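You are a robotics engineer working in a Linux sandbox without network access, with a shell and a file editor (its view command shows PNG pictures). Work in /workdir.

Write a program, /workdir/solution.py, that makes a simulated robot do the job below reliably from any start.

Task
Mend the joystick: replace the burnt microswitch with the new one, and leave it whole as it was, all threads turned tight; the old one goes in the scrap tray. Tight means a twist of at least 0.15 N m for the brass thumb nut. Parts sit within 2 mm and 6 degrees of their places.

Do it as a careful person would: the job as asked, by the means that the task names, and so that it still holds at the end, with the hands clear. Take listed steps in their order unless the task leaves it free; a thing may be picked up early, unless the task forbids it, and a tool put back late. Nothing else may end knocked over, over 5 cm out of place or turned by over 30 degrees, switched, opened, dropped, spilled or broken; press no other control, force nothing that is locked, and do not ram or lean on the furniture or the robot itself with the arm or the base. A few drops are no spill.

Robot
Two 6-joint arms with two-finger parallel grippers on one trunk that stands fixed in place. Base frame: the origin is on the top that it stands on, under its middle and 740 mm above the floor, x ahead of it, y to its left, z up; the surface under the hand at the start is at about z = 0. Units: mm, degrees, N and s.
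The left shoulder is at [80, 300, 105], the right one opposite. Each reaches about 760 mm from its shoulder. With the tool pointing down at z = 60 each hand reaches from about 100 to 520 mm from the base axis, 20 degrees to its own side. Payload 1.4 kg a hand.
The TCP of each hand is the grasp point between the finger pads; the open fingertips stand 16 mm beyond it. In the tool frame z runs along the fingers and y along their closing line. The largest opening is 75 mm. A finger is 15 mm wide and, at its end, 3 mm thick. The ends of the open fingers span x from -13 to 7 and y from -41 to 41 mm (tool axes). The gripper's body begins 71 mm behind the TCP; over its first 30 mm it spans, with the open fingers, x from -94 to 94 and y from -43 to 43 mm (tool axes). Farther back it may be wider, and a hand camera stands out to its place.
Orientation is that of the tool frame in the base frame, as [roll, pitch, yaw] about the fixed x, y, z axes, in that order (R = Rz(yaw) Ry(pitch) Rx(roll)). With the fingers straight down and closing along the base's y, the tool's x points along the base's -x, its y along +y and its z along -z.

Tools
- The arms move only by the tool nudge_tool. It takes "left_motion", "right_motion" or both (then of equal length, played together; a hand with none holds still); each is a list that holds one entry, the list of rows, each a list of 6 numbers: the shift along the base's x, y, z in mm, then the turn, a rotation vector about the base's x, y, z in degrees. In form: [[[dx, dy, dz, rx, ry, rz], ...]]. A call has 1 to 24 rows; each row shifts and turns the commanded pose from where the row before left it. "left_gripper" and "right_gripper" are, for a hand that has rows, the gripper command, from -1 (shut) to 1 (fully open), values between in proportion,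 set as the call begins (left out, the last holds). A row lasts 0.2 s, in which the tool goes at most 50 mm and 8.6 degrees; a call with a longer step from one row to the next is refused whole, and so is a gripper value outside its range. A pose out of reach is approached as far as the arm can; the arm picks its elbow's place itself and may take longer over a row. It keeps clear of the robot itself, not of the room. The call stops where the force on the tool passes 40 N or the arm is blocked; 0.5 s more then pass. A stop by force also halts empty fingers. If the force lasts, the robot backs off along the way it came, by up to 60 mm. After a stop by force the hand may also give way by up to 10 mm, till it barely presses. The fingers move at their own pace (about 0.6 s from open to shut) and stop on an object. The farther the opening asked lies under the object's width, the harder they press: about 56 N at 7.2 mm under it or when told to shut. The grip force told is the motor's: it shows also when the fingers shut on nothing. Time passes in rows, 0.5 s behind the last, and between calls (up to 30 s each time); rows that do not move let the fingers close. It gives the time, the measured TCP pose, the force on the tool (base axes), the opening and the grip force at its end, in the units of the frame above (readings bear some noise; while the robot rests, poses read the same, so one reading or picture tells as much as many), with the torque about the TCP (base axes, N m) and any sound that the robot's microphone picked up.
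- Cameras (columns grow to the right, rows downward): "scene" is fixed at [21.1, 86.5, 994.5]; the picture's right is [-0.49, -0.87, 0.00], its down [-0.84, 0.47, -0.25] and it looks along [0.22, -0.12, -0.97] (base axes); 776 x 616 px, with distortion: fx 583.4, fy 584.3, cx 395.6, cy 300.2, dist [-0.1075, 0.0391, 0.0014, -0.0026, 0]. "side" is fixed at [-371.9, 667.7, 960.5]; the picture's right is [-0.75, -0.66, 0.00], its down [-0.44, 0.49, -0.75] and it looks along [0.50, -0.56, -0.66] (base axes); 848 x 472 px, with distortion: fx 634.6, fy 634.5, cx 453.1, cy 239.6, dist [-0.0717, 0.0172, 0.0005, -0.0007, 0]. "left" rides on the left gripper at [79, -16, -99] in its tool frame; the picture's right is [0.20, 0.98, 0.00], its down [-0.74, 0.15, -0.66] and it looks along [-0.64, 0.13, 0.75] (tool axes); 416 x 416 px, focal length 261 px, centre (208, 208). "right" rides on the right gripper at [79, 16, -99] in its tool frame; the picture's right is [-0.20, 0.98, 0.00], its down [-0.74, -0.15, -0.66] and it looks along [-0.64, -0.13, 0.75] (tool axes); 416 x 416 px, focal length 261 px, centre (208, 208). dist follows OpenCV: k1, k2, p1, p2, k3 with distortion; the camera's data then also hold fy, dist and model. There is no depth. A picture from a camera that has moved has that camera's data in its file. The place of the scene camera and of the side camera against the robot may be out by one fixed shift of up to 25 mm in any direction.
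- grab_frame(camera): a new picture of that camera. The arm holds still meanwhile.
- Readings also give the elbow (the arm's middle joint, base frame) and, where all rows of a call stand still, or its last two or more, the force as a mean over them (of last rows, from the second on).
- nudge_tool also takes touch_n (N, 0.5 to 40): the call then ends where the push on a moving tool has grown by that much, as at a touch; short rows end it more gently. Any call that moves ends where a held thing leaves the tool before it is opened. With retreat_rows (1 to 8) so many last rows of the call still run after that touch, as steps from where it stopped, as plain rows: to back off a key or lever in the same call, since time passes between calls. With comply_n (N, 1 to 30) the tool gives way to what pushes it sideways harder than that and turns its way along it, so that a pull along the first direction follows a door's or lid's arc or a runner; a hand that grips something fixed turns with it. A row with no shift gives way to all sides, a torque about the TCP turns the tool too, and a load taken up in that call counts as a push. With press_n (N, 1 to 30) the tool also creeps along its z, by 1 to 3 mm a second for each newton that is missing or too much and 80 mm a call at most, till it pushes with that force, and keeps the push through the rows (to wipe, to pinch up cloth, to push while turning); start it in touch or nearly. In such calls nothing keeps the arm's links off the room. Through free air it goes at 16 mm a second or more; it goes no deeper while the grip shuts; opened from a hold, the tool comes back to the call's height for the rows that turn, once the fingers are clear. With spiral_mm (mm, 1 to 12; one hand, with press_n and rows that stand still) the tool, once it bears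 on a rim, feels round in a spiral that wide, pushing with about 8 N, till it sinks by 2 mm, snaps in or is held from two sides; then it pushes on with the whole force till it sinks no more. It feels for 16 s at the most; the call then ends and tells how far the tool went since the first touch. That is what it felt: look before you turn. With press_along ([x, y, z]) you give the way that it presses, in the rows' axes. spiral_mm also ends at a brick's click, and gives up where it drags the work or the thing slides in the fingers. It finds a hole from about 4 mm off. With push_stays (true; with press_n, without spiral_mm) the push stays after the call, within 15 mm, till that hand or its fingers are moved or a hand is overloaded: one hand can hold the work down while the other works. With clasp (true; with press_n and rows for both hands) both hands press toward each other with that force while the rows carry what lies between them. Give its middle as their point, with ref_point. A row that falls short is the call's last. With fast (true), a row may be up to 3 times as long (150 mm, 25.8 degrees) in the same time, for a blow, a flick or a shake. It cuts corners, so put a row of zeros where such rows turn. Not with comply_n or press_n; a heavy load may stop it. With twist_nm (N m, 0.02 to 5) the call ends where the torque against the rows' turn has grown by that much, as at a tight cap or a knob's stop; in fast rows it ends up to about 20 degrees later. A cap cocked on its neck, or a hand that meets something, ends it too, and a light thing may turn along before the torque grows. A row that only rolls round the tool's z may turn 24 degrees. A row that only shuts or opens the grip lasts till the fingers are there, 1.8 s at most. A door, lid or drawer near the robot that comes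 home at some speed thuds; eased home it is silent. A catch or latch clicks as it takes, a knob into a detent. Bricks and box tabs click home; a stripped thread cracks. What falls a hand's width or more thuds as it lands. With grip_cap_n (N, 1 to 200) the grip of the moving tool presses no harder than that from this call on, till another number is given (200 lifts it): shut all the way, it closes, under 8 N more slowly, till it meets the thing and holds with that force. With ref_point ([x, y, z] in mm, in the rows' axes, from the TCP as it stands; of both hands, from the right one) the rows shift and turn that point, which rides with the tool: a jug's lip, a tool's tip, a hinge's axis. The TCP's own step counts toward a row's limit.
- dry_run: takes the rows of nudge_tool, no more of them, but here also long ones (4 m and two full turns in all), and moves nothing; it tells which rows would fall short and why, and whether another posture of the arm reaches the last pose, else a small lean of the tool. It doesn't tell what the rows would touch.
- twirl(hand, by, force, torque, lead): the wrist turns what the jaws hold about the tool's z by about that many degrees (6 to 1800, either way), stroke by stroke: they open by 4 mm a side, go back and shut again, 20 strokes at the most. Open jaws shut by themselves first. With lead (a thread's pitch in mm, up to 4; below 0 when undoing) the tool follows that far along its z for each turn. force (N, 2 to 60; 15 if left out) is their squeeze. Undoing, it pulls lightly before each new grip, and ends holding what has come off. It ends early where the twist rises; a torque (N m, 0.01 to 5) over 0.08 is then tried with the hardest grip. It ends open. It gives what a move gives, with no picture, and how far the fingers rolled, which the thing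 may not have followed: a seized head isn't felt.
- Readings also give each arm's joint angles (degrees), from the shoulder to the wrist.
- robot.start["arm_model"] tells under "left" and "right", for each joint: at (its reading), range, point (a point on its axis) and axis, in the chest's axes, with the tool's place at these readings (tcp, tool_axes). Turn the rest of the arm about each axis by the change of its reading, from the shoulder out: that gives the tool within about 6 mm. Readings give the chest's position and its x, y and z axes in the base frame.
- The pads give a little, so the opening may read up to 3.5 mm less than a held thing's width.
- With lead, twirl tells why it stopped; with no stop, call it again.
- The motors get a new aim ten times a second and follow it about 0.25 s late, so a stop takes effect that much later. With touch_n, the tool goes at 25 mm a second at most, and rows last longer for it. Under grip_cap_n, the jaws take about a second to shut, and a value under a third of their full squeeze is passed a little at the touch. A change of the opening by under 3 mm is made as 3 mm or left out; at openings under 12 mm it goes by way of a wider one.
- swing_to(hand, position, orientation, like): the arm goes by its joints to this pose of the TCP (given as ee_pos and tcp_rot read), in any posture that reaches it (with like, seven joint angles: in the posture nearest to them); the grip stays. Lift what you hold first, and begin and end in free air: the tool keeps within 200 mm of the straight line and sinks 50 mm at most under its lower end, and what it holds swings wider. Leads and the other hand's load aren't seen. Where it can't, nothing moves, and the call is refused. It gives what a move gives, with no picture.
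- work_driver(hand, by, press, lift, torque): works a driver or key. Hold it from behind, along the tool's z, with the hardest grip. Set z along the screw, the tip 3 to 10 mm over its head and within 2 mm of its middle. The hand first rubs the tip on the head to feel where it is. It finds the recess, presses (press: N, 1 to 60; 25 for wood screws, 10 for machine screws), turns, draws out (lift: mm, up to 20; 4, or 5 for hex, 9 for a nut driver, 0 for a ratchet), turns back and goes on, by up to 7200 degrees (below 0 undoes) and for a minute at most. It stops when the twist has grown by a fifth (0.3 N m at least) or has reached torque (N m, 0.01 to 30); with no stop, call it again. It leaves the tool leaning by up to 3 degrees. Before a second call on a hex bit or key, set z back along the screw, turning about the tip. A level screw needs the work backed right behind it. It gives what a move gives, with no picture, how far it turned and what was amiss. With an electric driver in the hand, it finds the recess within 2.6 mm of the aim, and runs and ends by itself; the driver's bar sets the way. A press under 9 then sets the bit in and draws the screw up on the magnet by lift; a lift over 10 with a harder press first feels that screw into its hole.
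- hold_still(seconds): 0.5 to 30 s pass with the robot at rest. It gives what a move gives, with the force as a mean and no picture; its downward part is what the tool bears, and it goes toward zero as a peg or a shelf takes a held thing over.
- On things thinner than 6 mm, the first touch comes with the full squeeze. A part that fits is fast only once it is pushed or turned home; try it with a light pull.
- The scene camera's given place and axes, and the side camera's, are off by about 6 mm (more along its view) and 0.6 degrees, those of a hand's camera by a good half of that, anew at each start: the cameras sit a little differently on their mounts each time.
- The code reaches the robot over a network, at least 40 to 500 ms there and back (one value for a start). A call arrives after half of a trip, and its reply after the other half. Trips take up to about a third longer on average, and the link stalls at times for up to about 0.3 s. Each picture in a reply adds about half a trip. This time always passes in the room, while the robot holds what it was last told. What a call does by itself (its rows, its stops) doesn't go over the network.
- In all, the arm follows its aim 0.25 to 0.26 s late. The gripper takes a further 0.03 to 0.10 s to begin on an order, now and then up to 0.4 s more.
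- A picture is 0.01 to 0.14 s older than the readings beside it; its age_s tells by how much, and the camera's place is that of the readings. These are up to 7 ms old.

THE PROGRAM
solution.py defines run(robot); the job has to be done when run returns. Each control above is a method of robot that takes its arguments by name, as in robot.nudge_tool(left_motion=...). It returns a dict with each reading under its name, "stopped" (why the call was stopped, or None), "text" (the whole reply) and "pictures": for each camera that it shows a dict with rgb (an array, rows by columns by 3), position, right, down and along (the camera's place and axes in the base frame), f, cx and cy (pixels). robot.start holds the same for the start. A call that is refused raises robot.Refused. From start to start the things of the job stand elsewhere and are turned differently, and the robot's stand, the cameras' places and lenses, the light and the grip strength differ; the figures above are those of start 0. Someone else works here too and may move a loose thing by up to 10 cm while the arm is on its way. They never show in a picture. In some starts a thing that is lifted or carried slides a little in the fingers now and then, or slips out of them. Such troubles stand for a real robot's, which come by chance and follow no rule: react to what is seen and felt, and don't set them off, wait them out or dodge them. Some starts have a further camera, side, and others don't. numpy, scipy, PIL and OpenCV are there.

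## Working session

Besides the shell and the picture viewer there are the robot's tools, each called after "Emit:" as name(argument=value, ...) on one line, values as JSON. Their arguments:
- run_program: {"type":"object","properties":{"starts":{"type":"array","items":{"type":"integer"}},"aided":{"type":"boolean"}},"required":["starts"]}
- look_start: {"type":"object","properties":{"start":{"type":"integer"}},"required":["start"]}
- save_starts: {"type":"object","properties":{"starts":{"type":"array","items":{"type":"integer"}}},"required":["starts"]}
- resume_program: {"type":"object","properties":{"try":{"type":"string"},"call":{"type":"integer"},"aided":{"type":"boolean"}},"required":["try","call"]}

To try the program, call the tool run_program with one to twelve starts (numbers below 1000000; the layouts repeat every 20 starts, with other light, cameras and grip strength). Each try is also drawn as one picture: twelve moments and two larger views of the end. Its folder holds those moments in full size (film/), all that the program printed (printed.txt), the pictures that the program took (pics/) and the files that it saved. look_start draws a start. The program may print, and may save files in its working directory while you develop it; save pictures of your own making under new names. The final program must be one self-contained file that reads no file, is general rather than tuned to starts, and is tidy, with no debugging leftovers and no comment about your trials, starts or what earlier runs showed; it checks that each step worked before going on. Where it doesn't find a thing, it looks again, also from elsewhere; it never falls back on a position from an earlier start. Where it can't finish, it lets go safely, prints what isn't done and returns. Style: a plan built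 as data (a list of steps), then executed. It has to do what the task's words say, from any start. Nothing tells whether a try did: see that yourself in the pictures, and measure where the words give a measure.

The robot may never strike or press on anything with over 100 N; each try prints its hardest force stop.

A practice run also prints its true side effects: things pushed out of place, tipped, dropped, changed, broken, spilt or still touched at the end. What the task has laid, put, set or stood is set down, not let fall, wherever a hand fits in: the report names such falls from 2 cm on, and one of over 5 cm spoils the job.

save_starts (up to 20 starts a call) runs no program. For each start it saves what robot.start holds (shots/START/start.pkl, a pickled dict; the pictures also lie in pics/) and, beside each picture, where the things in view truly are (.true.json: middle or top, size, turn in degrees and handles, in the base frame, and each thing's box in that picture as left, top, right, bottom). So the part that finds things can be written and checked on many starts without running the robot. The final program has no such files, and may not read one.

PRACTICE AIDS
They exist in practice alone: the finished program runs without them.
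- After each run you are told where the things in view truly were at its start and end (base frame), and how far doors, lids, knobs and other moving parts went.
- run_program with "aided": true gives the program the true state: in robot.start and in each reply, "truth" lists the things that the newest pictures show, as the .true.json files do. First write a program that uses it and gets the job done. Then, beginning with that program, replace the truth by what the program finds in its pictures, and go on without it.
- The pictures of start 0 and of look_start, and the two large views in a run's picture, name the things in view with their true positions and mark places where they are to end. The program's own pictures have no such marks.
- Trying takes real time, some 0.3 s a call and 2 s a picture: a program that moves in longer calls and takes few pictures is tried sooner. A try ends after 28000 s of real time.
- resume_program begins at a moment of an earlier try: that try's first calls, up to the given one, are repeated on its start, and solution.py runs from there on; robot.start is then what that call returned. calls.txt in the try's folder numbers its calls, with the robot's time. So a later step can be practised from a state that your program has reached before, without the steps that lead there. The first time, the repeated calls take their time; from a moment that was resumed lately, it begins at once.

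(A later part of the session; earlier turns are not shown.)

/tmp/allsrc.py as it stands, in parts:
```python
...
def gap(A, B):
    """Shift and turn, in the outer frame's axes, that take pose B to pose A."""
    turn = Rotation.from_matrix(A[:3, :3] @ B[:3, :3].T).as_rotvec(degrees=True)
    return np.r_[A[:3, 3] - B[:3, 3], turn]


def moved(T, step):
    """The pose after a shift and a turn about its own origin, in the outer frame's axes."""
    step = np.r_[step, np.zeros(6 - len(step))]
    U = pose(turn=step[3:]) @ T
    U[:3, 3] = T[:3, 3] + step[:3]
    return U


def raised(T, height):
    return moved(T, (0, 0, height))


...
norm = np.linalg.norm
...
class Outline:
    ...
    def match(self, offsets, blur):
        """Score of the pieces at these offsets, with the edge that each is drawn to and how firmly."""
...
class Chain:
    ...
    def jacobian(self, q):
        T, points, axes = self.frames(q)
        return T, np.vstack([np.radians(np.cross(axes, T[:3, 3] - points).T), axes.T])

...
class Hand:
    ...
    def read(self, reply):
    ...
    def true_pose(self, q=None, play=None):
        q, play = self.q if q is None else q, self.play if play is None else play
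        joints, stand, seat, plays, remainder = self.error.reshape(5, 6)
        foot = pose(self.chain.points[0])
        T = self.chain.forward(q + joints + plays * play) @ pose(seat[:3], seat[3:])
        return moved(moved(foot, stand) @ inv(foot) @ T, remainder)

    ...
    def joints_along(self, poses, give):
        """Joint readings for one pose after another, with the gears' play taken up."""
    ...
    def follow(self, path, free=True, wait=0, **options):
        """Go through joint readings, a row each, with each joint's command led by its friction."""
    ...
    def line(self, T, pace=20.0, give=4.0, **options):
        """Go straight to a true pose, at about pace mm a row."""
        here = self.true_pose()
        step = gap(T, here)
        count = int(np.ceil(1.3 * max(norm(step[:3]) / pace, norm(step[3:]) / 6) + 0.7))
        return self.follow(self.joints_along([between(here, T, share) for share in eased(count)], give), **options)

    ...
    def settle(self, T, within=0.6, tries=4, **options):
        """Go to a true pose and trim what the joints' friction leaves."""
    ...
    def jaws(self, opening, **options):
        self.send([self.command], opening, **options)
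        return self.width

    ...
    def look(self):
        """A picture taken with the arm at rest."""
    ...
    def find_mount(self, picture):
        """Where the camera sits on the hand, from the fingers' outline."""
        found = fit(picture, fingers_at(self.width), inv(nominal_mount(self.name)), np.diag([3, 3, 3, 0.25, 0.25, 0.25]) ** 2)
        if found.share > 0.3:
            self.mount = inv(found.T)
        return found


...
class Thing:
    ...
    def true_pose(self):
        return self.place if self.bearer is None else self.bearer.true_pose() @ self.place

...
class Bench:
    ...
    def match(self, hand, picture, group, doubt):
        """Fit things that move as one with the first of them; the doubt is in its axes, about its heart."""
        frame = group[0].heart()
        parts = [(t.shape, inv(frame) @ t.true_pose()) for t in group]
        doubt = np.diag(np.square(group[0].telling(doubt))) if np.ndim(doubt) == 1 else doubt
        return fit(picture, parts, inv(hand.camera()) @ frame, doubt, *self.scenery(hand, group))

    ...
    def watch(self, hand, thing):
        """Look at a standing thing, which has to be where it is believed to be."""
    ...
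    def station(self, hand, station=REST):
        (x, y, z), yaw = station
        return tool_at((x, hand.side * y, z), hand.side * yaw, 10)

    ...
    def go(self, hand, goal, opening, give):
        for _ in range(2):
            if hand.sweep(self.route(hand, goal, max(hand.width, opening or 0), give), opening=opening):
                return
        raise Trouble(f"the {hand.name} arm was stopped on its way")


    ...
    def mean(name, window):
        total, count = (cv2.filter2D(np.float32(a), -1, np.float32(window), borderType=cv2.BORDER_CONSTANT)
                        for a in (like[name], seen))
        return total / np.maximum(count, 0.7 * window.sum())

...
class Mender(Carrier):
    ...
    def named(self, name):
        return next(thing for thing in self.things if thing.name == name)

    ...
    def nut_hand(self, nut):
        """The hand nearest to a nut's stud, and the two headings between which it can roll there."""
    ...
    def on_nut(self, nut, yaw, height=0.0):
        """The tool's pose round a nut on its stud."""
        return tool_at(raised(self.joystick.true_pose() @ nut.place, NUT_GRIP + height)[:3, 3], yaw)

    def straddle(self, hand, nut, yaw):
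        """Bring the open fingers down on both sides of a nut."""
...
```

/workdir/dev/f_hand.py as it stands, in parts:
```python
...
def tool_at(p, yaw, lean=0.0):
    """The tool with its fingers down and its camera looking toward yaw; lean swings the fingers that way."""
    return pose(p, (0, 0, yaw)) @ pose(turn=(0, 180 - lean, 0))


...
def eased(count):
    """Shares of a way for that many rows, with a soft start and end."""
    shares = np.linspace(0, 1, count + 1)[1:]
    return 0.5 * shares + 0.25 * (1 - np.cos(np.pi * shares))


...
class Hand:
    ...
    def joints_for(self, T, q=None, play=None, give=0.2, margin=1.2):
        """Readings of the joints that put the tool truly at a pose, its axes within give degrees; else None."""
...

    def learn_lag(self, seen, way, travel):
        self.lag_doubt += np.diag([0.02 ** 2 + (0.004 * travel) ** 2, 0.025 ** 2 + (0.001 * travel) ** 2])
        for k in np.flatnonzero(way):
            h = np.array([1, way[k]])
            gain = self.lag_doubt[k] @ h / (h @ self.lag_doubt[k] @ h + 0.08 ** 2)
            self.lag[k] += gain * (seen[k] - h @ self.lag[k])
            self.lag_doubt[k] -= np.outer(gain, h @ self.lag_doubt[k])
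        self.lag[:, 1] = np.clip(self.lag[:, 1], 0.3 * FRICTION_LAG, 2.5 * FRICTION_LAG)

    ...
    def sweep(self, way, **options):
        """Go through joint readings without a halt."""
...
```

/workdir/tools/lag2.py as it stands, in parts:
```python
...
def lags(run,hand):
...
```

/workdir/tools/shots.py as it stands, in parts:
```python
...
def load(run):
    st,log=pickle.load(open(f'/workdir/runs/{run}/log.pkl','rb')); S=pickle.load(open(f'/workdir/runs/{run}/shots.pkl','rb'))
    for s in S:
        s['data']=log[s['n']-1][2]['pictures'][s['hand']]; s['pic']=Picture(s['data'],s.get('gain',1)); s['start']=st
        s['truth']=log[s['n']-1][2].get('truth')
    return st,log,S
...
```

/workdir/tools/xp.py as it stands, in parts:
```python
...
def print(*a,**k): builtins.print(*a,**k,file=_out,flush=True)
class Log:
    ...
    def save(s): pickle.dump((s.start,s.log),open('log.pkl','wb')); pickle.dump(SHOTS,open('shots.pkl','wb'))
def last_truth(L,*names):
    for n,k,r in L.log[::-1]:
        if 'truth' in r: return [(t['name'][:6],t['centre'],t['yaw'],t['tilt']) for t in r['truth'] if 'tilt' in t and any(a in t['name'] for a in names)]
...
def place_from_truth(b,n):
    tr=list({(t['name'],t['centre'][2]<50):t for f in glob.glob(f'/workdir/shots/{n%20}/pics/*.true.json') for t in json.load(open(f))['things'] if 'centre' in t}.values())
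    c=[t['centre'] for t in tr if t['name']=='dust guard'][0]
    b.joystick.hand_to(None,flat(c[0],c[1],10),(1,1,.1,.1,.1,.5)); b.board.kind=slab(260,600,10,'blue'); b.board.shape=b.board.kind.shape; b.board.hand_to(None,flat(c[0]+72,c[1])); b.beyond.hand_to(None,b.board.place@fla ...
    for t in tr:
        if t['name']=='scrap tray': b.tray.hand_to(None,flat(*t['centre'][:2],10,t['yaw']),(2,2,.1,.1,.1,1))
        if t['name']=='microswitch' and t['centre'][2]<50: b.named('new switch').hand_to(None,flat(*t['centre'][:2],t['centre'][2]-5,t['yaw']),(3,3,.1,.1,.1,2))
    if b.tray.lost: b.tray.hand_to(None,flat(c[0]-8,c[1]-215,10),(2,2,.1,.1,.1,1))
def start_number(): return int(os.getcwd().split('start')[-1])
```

```bash
cd /workdir && cat > solution.py <<'EOF'
exec(open('/workdir/tools/xp.py').read())
def run(robot):
    L=Log(robot)
    try: job(L)
    except Exception: print(traceback.format_exc())
    finally: L.save()
def job(L):
    n=start_number(); b=CUR['b']=Mender(L)
    for h in b.hands:
        h.find_mount(h.look()); b.go(h,b.station(h),None,35)
    place_from_truth(b,n)
    nut=b.named('left nut' if b.joystick.place[1,3]>-30 else 'right nut')
    hand,low,high=b.nut_hand(nut); mid=(low+high)/2
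    b.straddle(hand,nut,mid); b.watch(hand,b.joystick); hand.settle(b.on_nut(nut,mid),1,2)
    hand.jaws(0); a=0
    for d in [3]*16+[-3]*36+[3]*14:
        a+=d
        hand.follow(hand.joints_along([b.on_nut(nut,mid+a-d/2),b.on_nut(nut,mid+a)],4),free=False)
        print('tight',abs(a),'lag %.2f'%gap(hand.true_pose(),b.on_nut(nut,mid+a))[5],'M',hand.reply[hand.name+'_ft_torque'][2],hand.squeeze,hand.reply.get('heard'),end=' ')
        hand.look(); print([(t[2],t[1][:2]) for t in last_truth(L,'brass','arcade') if t[0]=='arcade' or (t[1][1]>b.joystick.place[1,3])==(nut.name[0]=='l')])
    hand.jaws(40); hand.line(raised(hand.true_pose(),20),give=12)
EOF
```

```text
(no output)
```

Emit:
run_program(starts=[0,1,5], aided=true)

```text
start 0: the program ran to its end; ended at 113 s after 147 calls; force stops 0; side effects: none; picture: runs/014_start0/film.png
truly, at the start (base frame, mm): microswitch middle [195.0, 153.0, 15.0], turned 58.0 degrees; link board middle [248.0, -10.0, 101.0], turned -90.0 degrees; gate plate middle [248.0, -10.0, 109.0], turned -90.0 degrees; dust guard middle [248.0, -10.0, 118.0], turned -90.0 degrees; brass thumb nut middle [248.0, 35.0, 128.0], turned -90.0 degrees; brass thumb nut middle [248.0, -55.0, 128.0], turned -90.0 degrees; burnt microswitch middle [222.0, -10.0, 93.0], turned 90.0 degrees; scrap tray top [240.0, -225.0, 14.0], turned -90.0 degrees; duster middle [299.0, 435.0, 23.0], its own corners [[287.0, 523.0, 25.0], [280.0, 437.0, 5.0], [260.0, 379.0, 10.0], [378.0, 436.0, 6.0]], 19% lying open; scrap tray middle [240.0, -225.0, 21.0], turned -90.0 degrees; rag tub middle [290.0, 435.0, 20.0], turned -90.0 degrees; joystick leaflet middle [581.0, -85.0, 133.0], turned -87.0 degrees; fuses case middle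 [667.0, 342.0, 32.0], turned -92.0 degrees; joystick kit board middle [320.0, -10.0, 5.0], turned -90.0 degrees; arcade joystick middle [248.0, -10.0, 70.0], turned -90.0 degrees; springs case middle [660.0, 510.0, 32.0], turned -87.0 degrees
truly, at the end (base frame, mm): microswitch middle [195.0, 153.0, 15.0], turned 57.0 degrees; link board middle [248.0, -10.0, 101.0], turned -90.0 degrees; gate plate middle [248.0, -10.0, 109.0], turned -90.0 degrees; dust guard middle [248.0, -10.0, 118.0], turned -90.0 degrees; brass thumb nut middle [248.0, 35.0, 128.0], turned -83.0 degrees; brass thumb nut middle [248.0, -55.0, 128.0], turned -90.0 degrees; burnt microswitch middle [222.0, -10.0, 93.0], turned 90.0 degrees; scrap tray top [240.0, -225.0, 14.0], turned -90.0 degrees; arcade joystick middle [248.0, -10.0, 70.0], turned -90.0 degrees; joystick kit board middle [320.0, -10.0, 5.0], turned -90.0 degrees; scrap tray middle [240.0, -225.0, 21.0], turned -90.0 degrees; joystick leaflet middle [581.0, -85.0, 133.0], turned -87.0 degrees; duster middle [299.0, 435.0, 23.0], its own corners [[287.0, 523.0, 25.0], [280.0, 437.0, 5.0], [260.0, 379.0, 10.0], [378.0, 436.0, 6.0]], 19% lying open; rag tub middle [290.0, 435.0, 20.0], turned -90.0 degrees

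start 1: the program ran to its end; ended at 116 s after 148 calls; force stops 0; side effects: none; picture: runs/014_start1/film.png
truly, at the start (base frame, mm): microswitch middle [83.0, 51.0, 5.0], turned 141.0 degrees; microswitch middle [198.0, -34.0, 93.0], turned 0.0 degrees; link board middle [198.0, -60.0, 101.0], turned -90.0 degrees; gate plate middle [198.0, -60.0, 109.0], turned -90.0 degrees; dust guard middle [198.0, -60.0, 118.0], turned -90.0 degrees; brass thumb nut middle [198.0, -15.0, 128.0], turned -90.0 degrees; brass thumb nut middle [198.0, -105.0, 128.0], turned -90.0 degrees; burnt microswitch middle [172.0, -60.0, 93.0], turned 90.0 degrees; scrap tray top [188.0, -186.0, 14.0], turned 4.0 degrees; duster middle [249.0, 385.0, 23.0], its own corners [[237.0, 473.0, 25.0], [230.0, 387.0, 5.0], [210.0, 329.0, 10.0], [328.0, 386.0, 6.0]], 19% lying open; rag tub middle [240.0, 385.0, 20.0], turned -90.0 degrees; fuses case middle [617.0, 292.0, 32.0], turned -92.0 degrees; scrap tray middle [188.0, -186.0, 21.0], turned 4.0 degrees; joystick leaflet middle [564.0, -85.0, 133.0], turned -90.0 degrees; springs case middle [610.0, 460.0, 32.0], turned -87.0 degrees; joystick kit board middle [270.0, -60.0, 5.0], turned -90.0 degrees
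truly, at the end (base frame, mm): microswitch middle [83.0, 51.0, 5.0], turned 141.0 degrees; microswitch middle [198.0, -34.0, 93.0], turned 0.0 degrees; link board middle [198.0, -60.0, 101.0], turned -90.0 degrees; gate plate middle [198.0, -60.0, 109.0], turned -90.0 degrees; dust guard middle [198.0, -60.0, 118.0], turned -90.0 degrees; brass thumb nut middle [198.0, -15.0, 128.0], turned -90.0 degrees; brass thumb nut middle [198.0, -105.0, 128.0], turned -88.0 degrees; burnt microswitch middle [172.0, -60.0, 93.0], turned 90.0 degrees; scrap tray top [188.0, -186.0, 14.0], turned 4.0 degrees; arcade joystick middle [198.0, -60.0, 70.0], turned -90.0 degrees; scrap tray middle [188.0, -186.0, 21.0], turned 4.0 degrees; joystick kit board middle [270.0, -60.0, 5.0], turned -90.0 degrees; duster middle [249.0, 385.0, 23.0], its own corners [[237.0, 473.0, 25.0], [230.0, 387.0, 5.0], [210.0, 329.0, 10.0], [328.0, 386.0, 6.0]], 19% lying open; rag tub middle [240.0, 385.0, 20.0], turned -90.0 degrees; joystick leaflet middle [564.0, -85.0, 133.0], turned -90.0 degrees; springs case middle [610.0, 460.0, 32.0], turned -87.0 degrees

start 5: the program ran to its end; ended at 111 s after 146 calls; force stops 0; side effects: none; picture: runs/014_start5/film.png
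truly, at the start (base frame, mm): microswitch middle [250.0, 203.0, 15.0], turned -46.0 degrees; microswitch middle [274.0, 90.0, 93.0], turned -90.0 degrees; microswitch middle [248.0, 116.0, 93.0], turned 0.0 degrees; link board middle [248.0, 90.0, 101.0], turned -90.0 degrees; gate plate middle [248.0, 90.0, 109.0], turned -90.0 degrees; dust guard middle [248.0, 90.0, 118.0], turned -90.0 degrees; brass thumb nut middle [248.0, 135.0, 128.0], turned -90.0 degrees; brass thumb nut middle [248.0, 45.0, 128.0], turned -90.0 degrees; burnt microswitch middle [222.0, 90.0, 93.0], turned 90.0 degrees; scrap tray top [240.0, -125.0, 14.0], turned -90.0 degrees; joystick kit board middle [320.0, 90.0, 5.0], turned -90.0 degrees; scrap tray middle [240.0, -125.0, 21.0], turned -90.0 degrees; arcade joystick middle [248.0, 90.0, 70.0], turned -90.0 degrees; duster middle [299.0, 535.0, 23.0], its own corners [[287.0, 623.0, 25.0], [280.0, 537.0, 5.0], [260.0, 479.0, 10.0], [378.0, 536.0, 6.0]], 19% lying open; rag tub middle [290.0, 535.0, 20.0], turned -90.0 degrees; hinges case middle [657.0, -415.0, 32.0], turned -95.0 degrees
truly, at the end (base frame, mm): microswitch middle [250.0, 203.0, 15.0], turned -46.0 degrees; microswitch middle [248.0, 116.0, 93.0], turned 0.0 degrees; link board middle [248.0, 90.0, 101.0], turned -90.0 degrees; gate plate middle [248.0, 90.0, 109.0], turned -90.0 degrees; dust guard middle [248.0, 90.0, 118.0], turned -90.0 degrees; brass thumb nut middle [248.0, 135.0, 128.0], turned -104.0 degrees; brass thumb nut middle [248.0, 45.0, 128.0], turned -90.0 degrees; burnt microswitch middle [222.0, 90.0, 93.0], turned 90.0 degrees; scrap tray top [240.0, -125.0, 14.0], turned -90.0 degrees; arcade joystick middle [248.0, 90.0, 70.0], turned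 -90.0 degrees; joystick kit board middle [320.0, 90.0, 5.0], turned -90.0 degrees; scrap tray middle [240.0, -125.0, 21.0], turned -90.0 degrees; joystick leaflet middle [605.0, 73.0, 133.0], turned -86.0 degrees; duster middle [299.0, 535.0, 23.0], its own corners [[287.0, 623.0, 25.0], [280.0, 537.0, 5.0], [260.0, 479.0, 10.0], [378.0, 536.0, 6.0]], 19% lying open; rag tub middle [290.0, 535.0, 20.0], turned -90.0 degrees
```

```bash
cd /workdir; python3 - <<'EOF'
import re
for n in (0,1,5):
    t=open(f'runs/014_start{n}/dev.txt').read().split('\n')
    rows=[m.groups() for l in t if (m:=re.match(r"(\w)\w+ (\d+) lag (\S+) M (\S+) (\S+) (.*) \[\((\S+),.*\((\S+), \[(.*)\]\)\]",l))]
    print(n,'grip',rows[0][4])
    for part in (rows[:16],rows[16:52],rows[52:]):
        print('   ',' '.join('%d:%d'%(float(r[6]),round(100*float(r[3]))) for r in part))
EOF
```

```text
0 grip 56.4
    -88:-12 -85:-13 -82:-6 -79:-9 -76:-7 -73:-3 -70:-5 -66:-7 -63:-6 -60:-6 -57:-4 -54:-3 -51:-1 -48:0 -44:-4 -42:0
    -44:2 -46:1 -49:2 -52:-1 -55:3 -57:0 -60:0 -64:5 -67:7 -69:8 -72:4 -75:5 -78:8 -81:10 -83:12 -86:9 -89:12 -92:19 -94:18 -97:19 -100:22 -102:28 -104:31 -106:40 -108:38 -110:38 -111:46 -111:48 -111:37 -112:31 -112:31 -112:23 -112:23 -112:27 -112:26 -112:30
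    -112:-9 -112:-35 -112:-25 -112:-33 -112:-31 -107:-11 -104:-10 -101:-5 -98:-4 -95:-8 -92:-4 -88:-11 -86:-3 -83:-8
1 grip 59.6
    -88:-11 -86:-8 -82:-3 -79:-10 -76:-1 -73:-2 -70:-2 -67:-7 -65:-4 -61:-1 -58:-4 -55:-3 -53:-1 -50:0 -46:-2 -43:-6
    -46:0 -48:2 -51:4 -54:5 -57:4 -60:2 -63:7 -66:7 -69:4 -72:5 -75:5 -78:5 -81:11 -84:12 -86:8 -89:11 -92:15 -95:21 -98:17 -100:24 -103:24 -105:31 -108:41 -110:42 -113:50 -115:48 -117:52 -117:51 -117:50 -118:45 -118:34 -118:21 -118:21 -118:23 -118:40 -119:58
    -119:7 -119:-21 -118:-26 -118:-40 -117:-53 -114:-43 -111:-39 -107:-31 -104:-28 -101:-24 -97:-26 -95:-16 -91:-13 -88:-10
5 grip 57.7
    -88:-15 -86:-9 -83:-5 -80:-8 -77:-7 -73:-9 -71:-6 -68:-9 -65:-4 -62:-4 -59:-5 -56:1 -53:1 -50:-3 -47:0 -44:-4
    -46:7 -50:3 -52:-2 -56:1 -58:5 -62:8 -65:6 -68:10 -71:2 -74:8 -76:6 -80:4 -82:11 -85:17 -88:11 -91:16 -94:16 -96:17 -99:20 -102:21 -104:26 -107:36 -107:29 -107:23 -107:11 -107:12 -107:19 -107:27 -110:24 -113:25 -115:21 -118:23 -121:26 -124:23 -124:42 -126:29
    -126:-10 -126:-14 -126:-19 -126:-27 -126:-41 -126:-43 -125:-46 -123:-10 -120:-13 -117:-14 -113:-8 -110:-7 -107:-5 -104:-6
```

```bash
cd /workdir && python3 - <<'EOF'
import sys; sys.argv=['x']
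exec(open('/workdir/tools/lag2.py').read())
for x in lags('013_start8','right'):
    if x and (x[0]<16 or 60<x[0]<80): print(x[0],'lag',x[1],'way',x[2].astype(int),'q',x[5].round(1),x[4],x[6])
print(Chain(pickle.load(open('runs/013_start8/log.pkl','rb'))[0],'right').range.T)
EOF
```

```text
4 lag [-0.38 -0.24  0.06  0.88 -0.35 -0.55] way [-1 -1  1  1 -1 -1] q [-36.8 -18.  104.   86.1  81.2 -75.8] 0.2 75.0
5 lag [-0.03  0.58 -0.47 -0.13  0.07  0.11] way [ 1  1 -1 -1  1  1] q [ 34.5  -5.8 102.4  81.7  89.2 103.3] 0.0 40.1
6 lag [ 0.14  0.6  -0.63 -0.28  0.15  0.16] way [1 1 0 0 0 1] q [ 37.7  -5.2 102.5  81.6  89.5 111.8] 0.1 40.1
8 lag [-0.55  0.57 -0.54  0.19 -0.3  -0.4 ] way [-1  1 -1  1 -1 -1] q [ 33.2  -1.3 100.2  85.8  88.8 107.6] 0.0 40.1
9 lag [-0.24 -0.3   0.2  -0.21 -0.05  0.08] way [ 0 -1  1 -1  0  1] q [ 32.7  -1.6 103.5  82.4  88.6 107.9] 0.0 40.1
11 lag [ 0.27  0.68 -0.59  0.23 -0.01  0.29] way [ 1  1 -1  1  1  0] q [ 33.4  -1.5 103.4  82.6  89.  108.1] 0.1 40.1
12 lag [ 0.16  0.31 -0.17 -0.15 -0.41  0.18] way [ 0  0  0  0 -1  0] q [ 33.6  -1.1 103.   83.   88.9 108.2] 0.0 40.1
13 lag [-0.23 -0.42  0.55  0.66 -1.   -0.13] way [-1 -1  1  1 -1 -1] q [  50.    -3.4  104.7   81.5   89.1 -115.3] 31.2 23.2
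14 lag [ 0.33 -0.29  0.25  0.31  0.11  0.44] way [ 1 -1  1  1 -1  1] q [ 33.4  -1.7 103.5  82.5  88.4 108. ] 0.2 40.3
61 lag [-0.43 -0.4   0.04  0.19 -0.17 -0.49] way [-1 -1  1 -1  1 -1] q [  50.1   -1.5  102.8   83.7   89.8 -115.4] 0.0 40.3
63 lag [ 0.34 -0.5  -0.15  0.35 -0.1   0.64] way [ 1 -1  1 -1  1  1] q [ 34.2  -1.8 103.5  83.3  89.4 112.2] 9.9 23.2
64 lag [-0.4  -0.33  0.01  0.13  0.05 -0.3 ] way [-1 -1  1 -1  1 -1] q [  49.9   -1.4  102.6   83.8   89.2 -116.1] 0.1 40.3
65 lag [ 0.09 -0.29  0.02  0.12 -0.47  0.32] way [ 1 -1  1 -1  1  1] q [ 34.5  -2.1 103.8  83.1  90.  112.7] 9.7 23.2
67 lag [-0.37 -0.31  0.08  0.18 -0.53 -0.37] way [-1 -1  1 -1  1 -1] q [  49.9   -1.4  102.7   83.5   90.  -115.8] 0.1 40.1
68 lag [ 0.19 -0.3   0.03  0.61  0.08  0.72] way [ 1 -1  1 -1  1  1] q [ 34.5  -2.1 104.   82.5  88.9 112.2] 11.7 23.4
70 lag [-0.34 -0.28  0.17 -0.15 -0.59 -0.48] way [-1 -1  1 -1  1 -1] q [  49.9   -1.4  102.7   83.8   89.5 -115.7] 0.1 40.3
72 lag [ 0.17 -0.13 -0.14  1.2   0.66  1.15] way [ 1 -1  1 -1  1  1] q [ 34.5  -2.1 104.1  81.8  88.  111.8] 15.2 23.6
74 lag [ 0.58 -0.3   0.06 -2.24 -1.64 -0.4 ] way [ 1 -1  1  1  1 -1] q [ 46.7  10.4  90.4  86.4  89.9 -37.3] 0.4 39.5
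76 lag [ 0.2  -0.14 -0.69 -1.6  -0.94  0.27] way [ 1  0 -1 -1 -1  1] q [ 47.8  10.2  89.8  83.7  88.  -36.1] 0.0 39.5
77 lag [-0.53  0.36 -0.47 -0.54 -0.16 -0.5 ] way [-1  1  0  1  1 -1] q [ 47.4  10.4  89.6  83.4  88.  -36.4] 0.1 39.3
79 lag [-0.23  0.45 -0.55 -0.19 -0.16 -0.2 ] way [0 0 0 0 0 0] q [ 47.1  10.3  89.7  83.   88.  -36.7] 49.7 22.4
[[-148.  -88.    2.  -88.    2. -118.]
 [ 173.  118.  175.   88.  178.  118.]]
```

```bash
cd /workdir
python3 - <<'EOF'
p='/workdir/dev/f_hand.py'; s=open(p).read()
s=s.replace("""    def learn_lag(self, seen, way, travel):
""","""    def learn_lag(self, seen, way, travel):
        if np.abs((seen - self.lag[:, 0] - way * self.lag[:, 1]) * way).max() > 1.0:
            return
""")
open(p,'w').write(s)
EOF
cat > solution.py <<'EOF'
exec(open('/workdir/tools/xp.py').read())
def run(robot):
    L=Log(robot)
    try: job(L)
    except Exception: print(traceback.format_exc())
    finally: L.save()
def job(L):
    n=start_number(); b=CUR['b']=Mender(L); rng=np.random.default_rng(n)
    for h in b.hands: b.go(h,b.station(h),None,35)
    place_from_truth(b,n); h=b.hands[0]; R={}
    def approach(T,rise,slant,rows,free,up=3):
        q=h.joints_along([T],4)[0]; qa=h.joints_along([raised(T,rise)],4)[0]+slant
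        P=list(np.linspace(h.q,qa,up+1)[1:])+[qa+(q-qa)*s for s in eased(rows)]
        h.follow(P,free=free)
    for k in range(14):
        T=tool_at((rng.uniform(190,260),rng.uniform(60,140),rng.uniform(152,160)),rng.uniform(-120,0),14)
        h.sweep([h.joints_for(raised(T,12),give=8)]); 
        J=h.chain.jacobian(h.q)[1]; s5=-np.sign(J[:2,0]@J[:2,4]); S=np.array([.6,0,0,0,.9*s5,1.5])
        T0=T
        for name in rng.permutation(['plain','slant','slow']):
            T=moved(T0,np.r_[rng.normal(size=2)*1.5,0]); al=np.zeros(6)
            for it in range(3):
                approach(moved(T,al),7,S*(name!='plain'),10 if name=='slow' else 5,False); m=gap(T,h.true_pose()); al+=m*(1 if it==0 else .6); R.setdefault(name+str(it),[]).append(m)
            H=h.true_pose(); h.line(raised(H,-6),2.5,free=False); R.setdefault(name+'sink',[]).append(gap(raised(H,-6),h.true_pose()))
    for k,v in sorted(R.items()): v=np.array(v); print('RES',k,'lat rms %.2f med %.2f'%(np.sqrt(np.mean(v[:,0]**2+v[:,1]**2)),np.median(norm(v[:,:2],axis=1))),'z %.2f %.2f'%(v[:,2].mean(),v[:,2].std()),'rot',np.sqrt(np.mean(v[:,3:]**2,axis=0)))
EOF
```

```text
(no output)
```

Emit:
run_program(starts=[8,13], aided=true)

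```text
start 8: the program ran to its end; ended at 426 s after 184 calls; force stops 0; side effects: none; picture: runs/015_start8/film.png
truly, at the start (base frame, mm): microswitch middle [111.0, 51.0, 5.0], turned -58.0 degrees; microswitch middle [248.0, -34.0, 93.0], turned 0.0 degrees; link board middle [248.0, -60.0, 101.0], turned -90.0 degrees; gate plate middle [248.0, -60.0, 109.0], turned -90.0 degrees; dust guard middle [248.0, -60.0, 118.0], turned -90.0 degrees; brass thumb nut middle [248.0, -15.0, 128.0], turned -90.0 degrees; brass thumb nut middle [248.0, -105.0, 128.0], turned -90.0 degrees; burnt microswitch middle [222.0, -60.0, 93.0], turned 90.0 degrees; scrap tray top [240.0, -275.0, 14.0], turned -90.0 degrees; duster middle [299.0, 385.0, 23.0], its own corners [[287.0, 473.0, 25.0], [280.0, 387.0, 5.0], [260.0, 329.0, 10.0], [378.0, 386.0, 6.0]], 19% lying open; rag tub middle [290.0, 385.0, 20.0], turned -90.0 degrees; scrap tray middle [240.0, -275.0, 21.0], turned -90.0 degrees; joystick kit board middle [320.0, -60.0, 5.0], turned -90.0 degrees; fuses case middle [667.0, 292.0, 32.0], turned -92.0 degrees; arcade joystick middle [248.0, -60.0, 70.0], turned -90.0 degrees; joystick leaflet middle [587.0, -50.0, 133.0], turned -88.0 degrees
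truly, at the end (base frame, mm): microswitch middle [111.0, 51.0, 5.0], turned -58.0 degrees; microswitch middle [248.0, -34.0, 93.0], turned 0.0 degrees; link board middle [248.0, -60.0, 101.0], turned -90.0 degrees; gate plate middle [248.0, -60.0, 109.0], turned -90.0 degrees; dust guard middle [248.0, -60.0, 118.0], turned -90.0 degrees; brass thumb nut middle [248.0, -15.0, 128.0], turned -90.0 degrees; brass thumb nut middle [248.0, -105.0, 128.0], turned -90.0 degrees; burnt microswitch middle [222.0, -60.0, 93.0], turned 90.0 degrees; scrap tray top [240.0, -275.0, 14.0], turned -90.0 degrees; arcade joystick middle [248.0, -60.0, 70.0], turned -90.0 degrees; scrap tray middle [240.0, -275.0, 21.0], turned -90.0 degrees; joystick kit board middle [320.0, -60.0, 5.0], turned -90.0 degrees; duster middle [299.0, 385.0, 23.0], its own corners [[287.0, 473.0, 25.0], [280.0, 387.0, 5.0], [260.0, 329.0, 10.0], [378.0, 386.0, 6.0]], 19% lying open; rag tub middle [290.0, 385.0, 20.0], turned -90.0 degrees; joystick leaflet middle [587.0, -50.0, 133.0], turned -88.0 degrees

start 13: the program ran to its end; ended at 454 s after 184 calls; force stops 0; side effects: none; picture: runs/015_start13/film.png
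truly, at the start (base frame, mm): microswitch middle [115.0, -152.0, 5.0], turned -144.0 degrees; link board middle [248.0, -110.0, 101.0], turned -90.0 degrees; gate plate middle [248.0, -110.0, 109.0], turned -90.0 degrees; dust guard middle [248.0, -110.0, 118.0], turned -90.0 degrees; brass thumb nut middle [248.0, -65.0, 128.0], turned -90.0 degrees; brass thumb nut middle [248.0, -155.0, 128.0], turned -90.0 degrees; burnt microswitch middle [222.0, -110.0, 93.0], turned 90.0 degrees; scrap tray top [240.0, -325.0, 14.0], turned -90.0 degrees; duster middle [299.0, 335.0, 23.0], its own corners [[287.0, 423.0, 25.0], [280.0, 337.0, 5.0], [260.0, 279.0, 10.0], [378.0, 336.0, 6.0]], 19% lying open; rag tub middle [290.0, 335.0, 20.0], turned -90.0 degrees; scrap tray middle [240.0, -325.0, 21.0], turned -90.0 degrees; joystick kit board middle [320.0, -110.0, 5.0], turned -90.0 degrees; arcade joystick middle [248.0, -110.0, 70.0], turned -90.0 degrees; joystick leaflet middle [597.0, -92.0, 133.0], turned -96.0 degrees; fuses case middle [667.0, 242.0, 32.0], turned -92.0 degrees; springs case middle [660.0, 410.0, 32.0], turned -87.0 degrees
truly, at the end (base frame, mm): microswitch middle [115.0, -152.0, 5.0], turned -144.0 degrees; link board middle [248.0, -110.0, 101.0], turned -90.0 degrees; gate plate middle [248.0, -110.0, 109.0], turned -90.0 degrees; dust guard middle [248.0, -110.0, 118.0], turned -90.0 degrees; brass thumb nut middle [248.0, -65.0, 128.0], turned -90.0 degrees; brass thumb nut middle [248.0, -155.0, 128.0], turned -90.0 degrees; burnt microswitch middle [222.0, -110.0, 93.0], turned 90.0 degrees; scrap tray top [240.0, -325.0, 14.0], turned -90.0 degrees; scrap tray middle [240.0, -325.0, 21.0], turned -90.0 degrees; duster middle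 [299.0, 335.0, 23.0], its own corners [[287.0, 423.0, 25.0], [280.0, 337.0, 5.0], [260.0, 279.0, 10.0], [378.0, 336.0, 6.0]], 19% lying open; arcade joystick middle [248.0, -110.0, 70.0], turned -90.0 degrees; rag tub middle [290.0, 335.0, 20.0], turned -90.0 degrees; joystick kit board middle [320.0, -110.0, 5.0], turned -90.0 degrees; joystick leaflet middle [597.0, -92.0, 133.0], turned -96.0 degrees
```

```bash
cd /workdir; grep -h "RES\|Error\|Trouble" runs/015_start*/dev.txt
```

```text
RES plain0 lat rms 1.71 med 1.48 z -0.51 1.25 rot [0.25 0.24 0.27]
RES plain1 lat rms 1.41 med 1.25 z 0.19 1.10 rot [0.16 0.13 0.42]
RES plain2 lat rms 0.91 med 0.69 z -0.16 0.87 rot [0.2  0.16 0.37]
RES plainsink lat rms 1.04 med 0.58 z -0.74 1.15 rot [0.18 0.16 0.05]
RES slant0 lat rms 1.60 med 1.36 z -0.57 1.24 rot [0.38 0.13 0.22]
RES slant1 lat rms 0.74 med 0.58 z 0.37 0.62 rot [0.18 0.15 0.16]
RES slant2 lat rms 0.62 med 0.54 z -0.13 0.75 rot [0.11 0.13 0.17]
RES slantsink lat rms 1.23 med 0.88 z -0.63 0.96 rot [0.17 0.18 0.16]
RES slow0 lat rms 1.28 med 1.05 z -0.57 1.10 rot [0.33 0.17 0.16]
RES slow1 lat rms 0.67 med 0.40 z -0.09 0.81 rot [0.12 0.17 0.2 ]
RES slow2 lat rms 0.62 med 0.56 z -0.01 1.00 rot [0.16 0.11 0.15]
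RES slowsink lat rms 1.22 med 0.88 z -0.74 1.57 rot [0.21 0.14 0.2 ]
RES plain0 lat rms 1.16 med 0.75 z -0.32 0.79 rot [0.26 0.16 0.17]
RES plain1 lat rms 1.29 med 1.15 z -0.38 1.13 rot [0.21 0.26 0.38]
RES plain2 lat rms 1.01 med 0.88 z 0.03 0.79 rot [0.15 0.16 0.27]
RES plainsink lat rms 0.99 med 0.85 z -0.60 0.67 rot [0.17 0.16 0.1 ]
RES slant0 lat rms 1.06 med 1.08 z -0.38 0.78 rot [0.19 0.19 0.16]
RES slant1 lat rms 0.73 med 0.61 z -0.38 0.79 rot [0.11 0.13 0.24]
RES slant2 lat rms 0.50 med 0.40 z -0.01 0.53 rot [0.12 0.12 0.2 ]
RES slantsink lat rms 0.84 med 0.61 z -0.34 0.81 rot [0.15 0.11 0.16]
RES slow0 lat rms 1.30 med 1.12 z -0.48 0.78 rot [0.21 0.22 0.11]
RES slow1 lat rms 0.95 med 0.82 z -0.06 0.66 rot [0.14 0.18 0.17]
RES slow2 lat rms 0.75 med 0.65 z 0.11 0.78 rot [0.13 0.14 0.22]
RES slowsink lat rms 0.96 med 0.94 z -0.45 0.97 rot [0.13 0.2  0.24]
```

```bash
cd /workdir && ls . dev tools && wc -l dev/*.py
```

```text
.:
dev
dev_v1
out
pics
runs
shots
solution.py
start0
tools

dev:
a_geom.py
b_shape.py
c_vision.py
d_parts.py
e_arm.py
f_hand.py
g_bench.py
h_finder.py
i_carry.py
j_mend.py
x_base.py

tools:
__pycache__
ba.py
crop.py
fing.py
fing0.py
geo1.py
geo2.py
geo3.py
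geo4.py
kerr.py
kerr2.py
kin0.py
lag.py
lag2.py
ld.py
m1.py
mock.py
mont.py
plan.py
shots.py
summ.py
x2.py
xp.py
   72 dev/a_geom.py
  128 dev/b_shape.py
  208 dev/c_vision.py
  124 dev/d_parts.py
   47 dev/e_arm.py
  267 dev/f_hand.py
  210 dev/g_bench.py
  150 dev/h_finder.py
  156 dev/i_carry.py
  195 dev/j_mend.py
   41 dev/x_base.py
 1598 total
```

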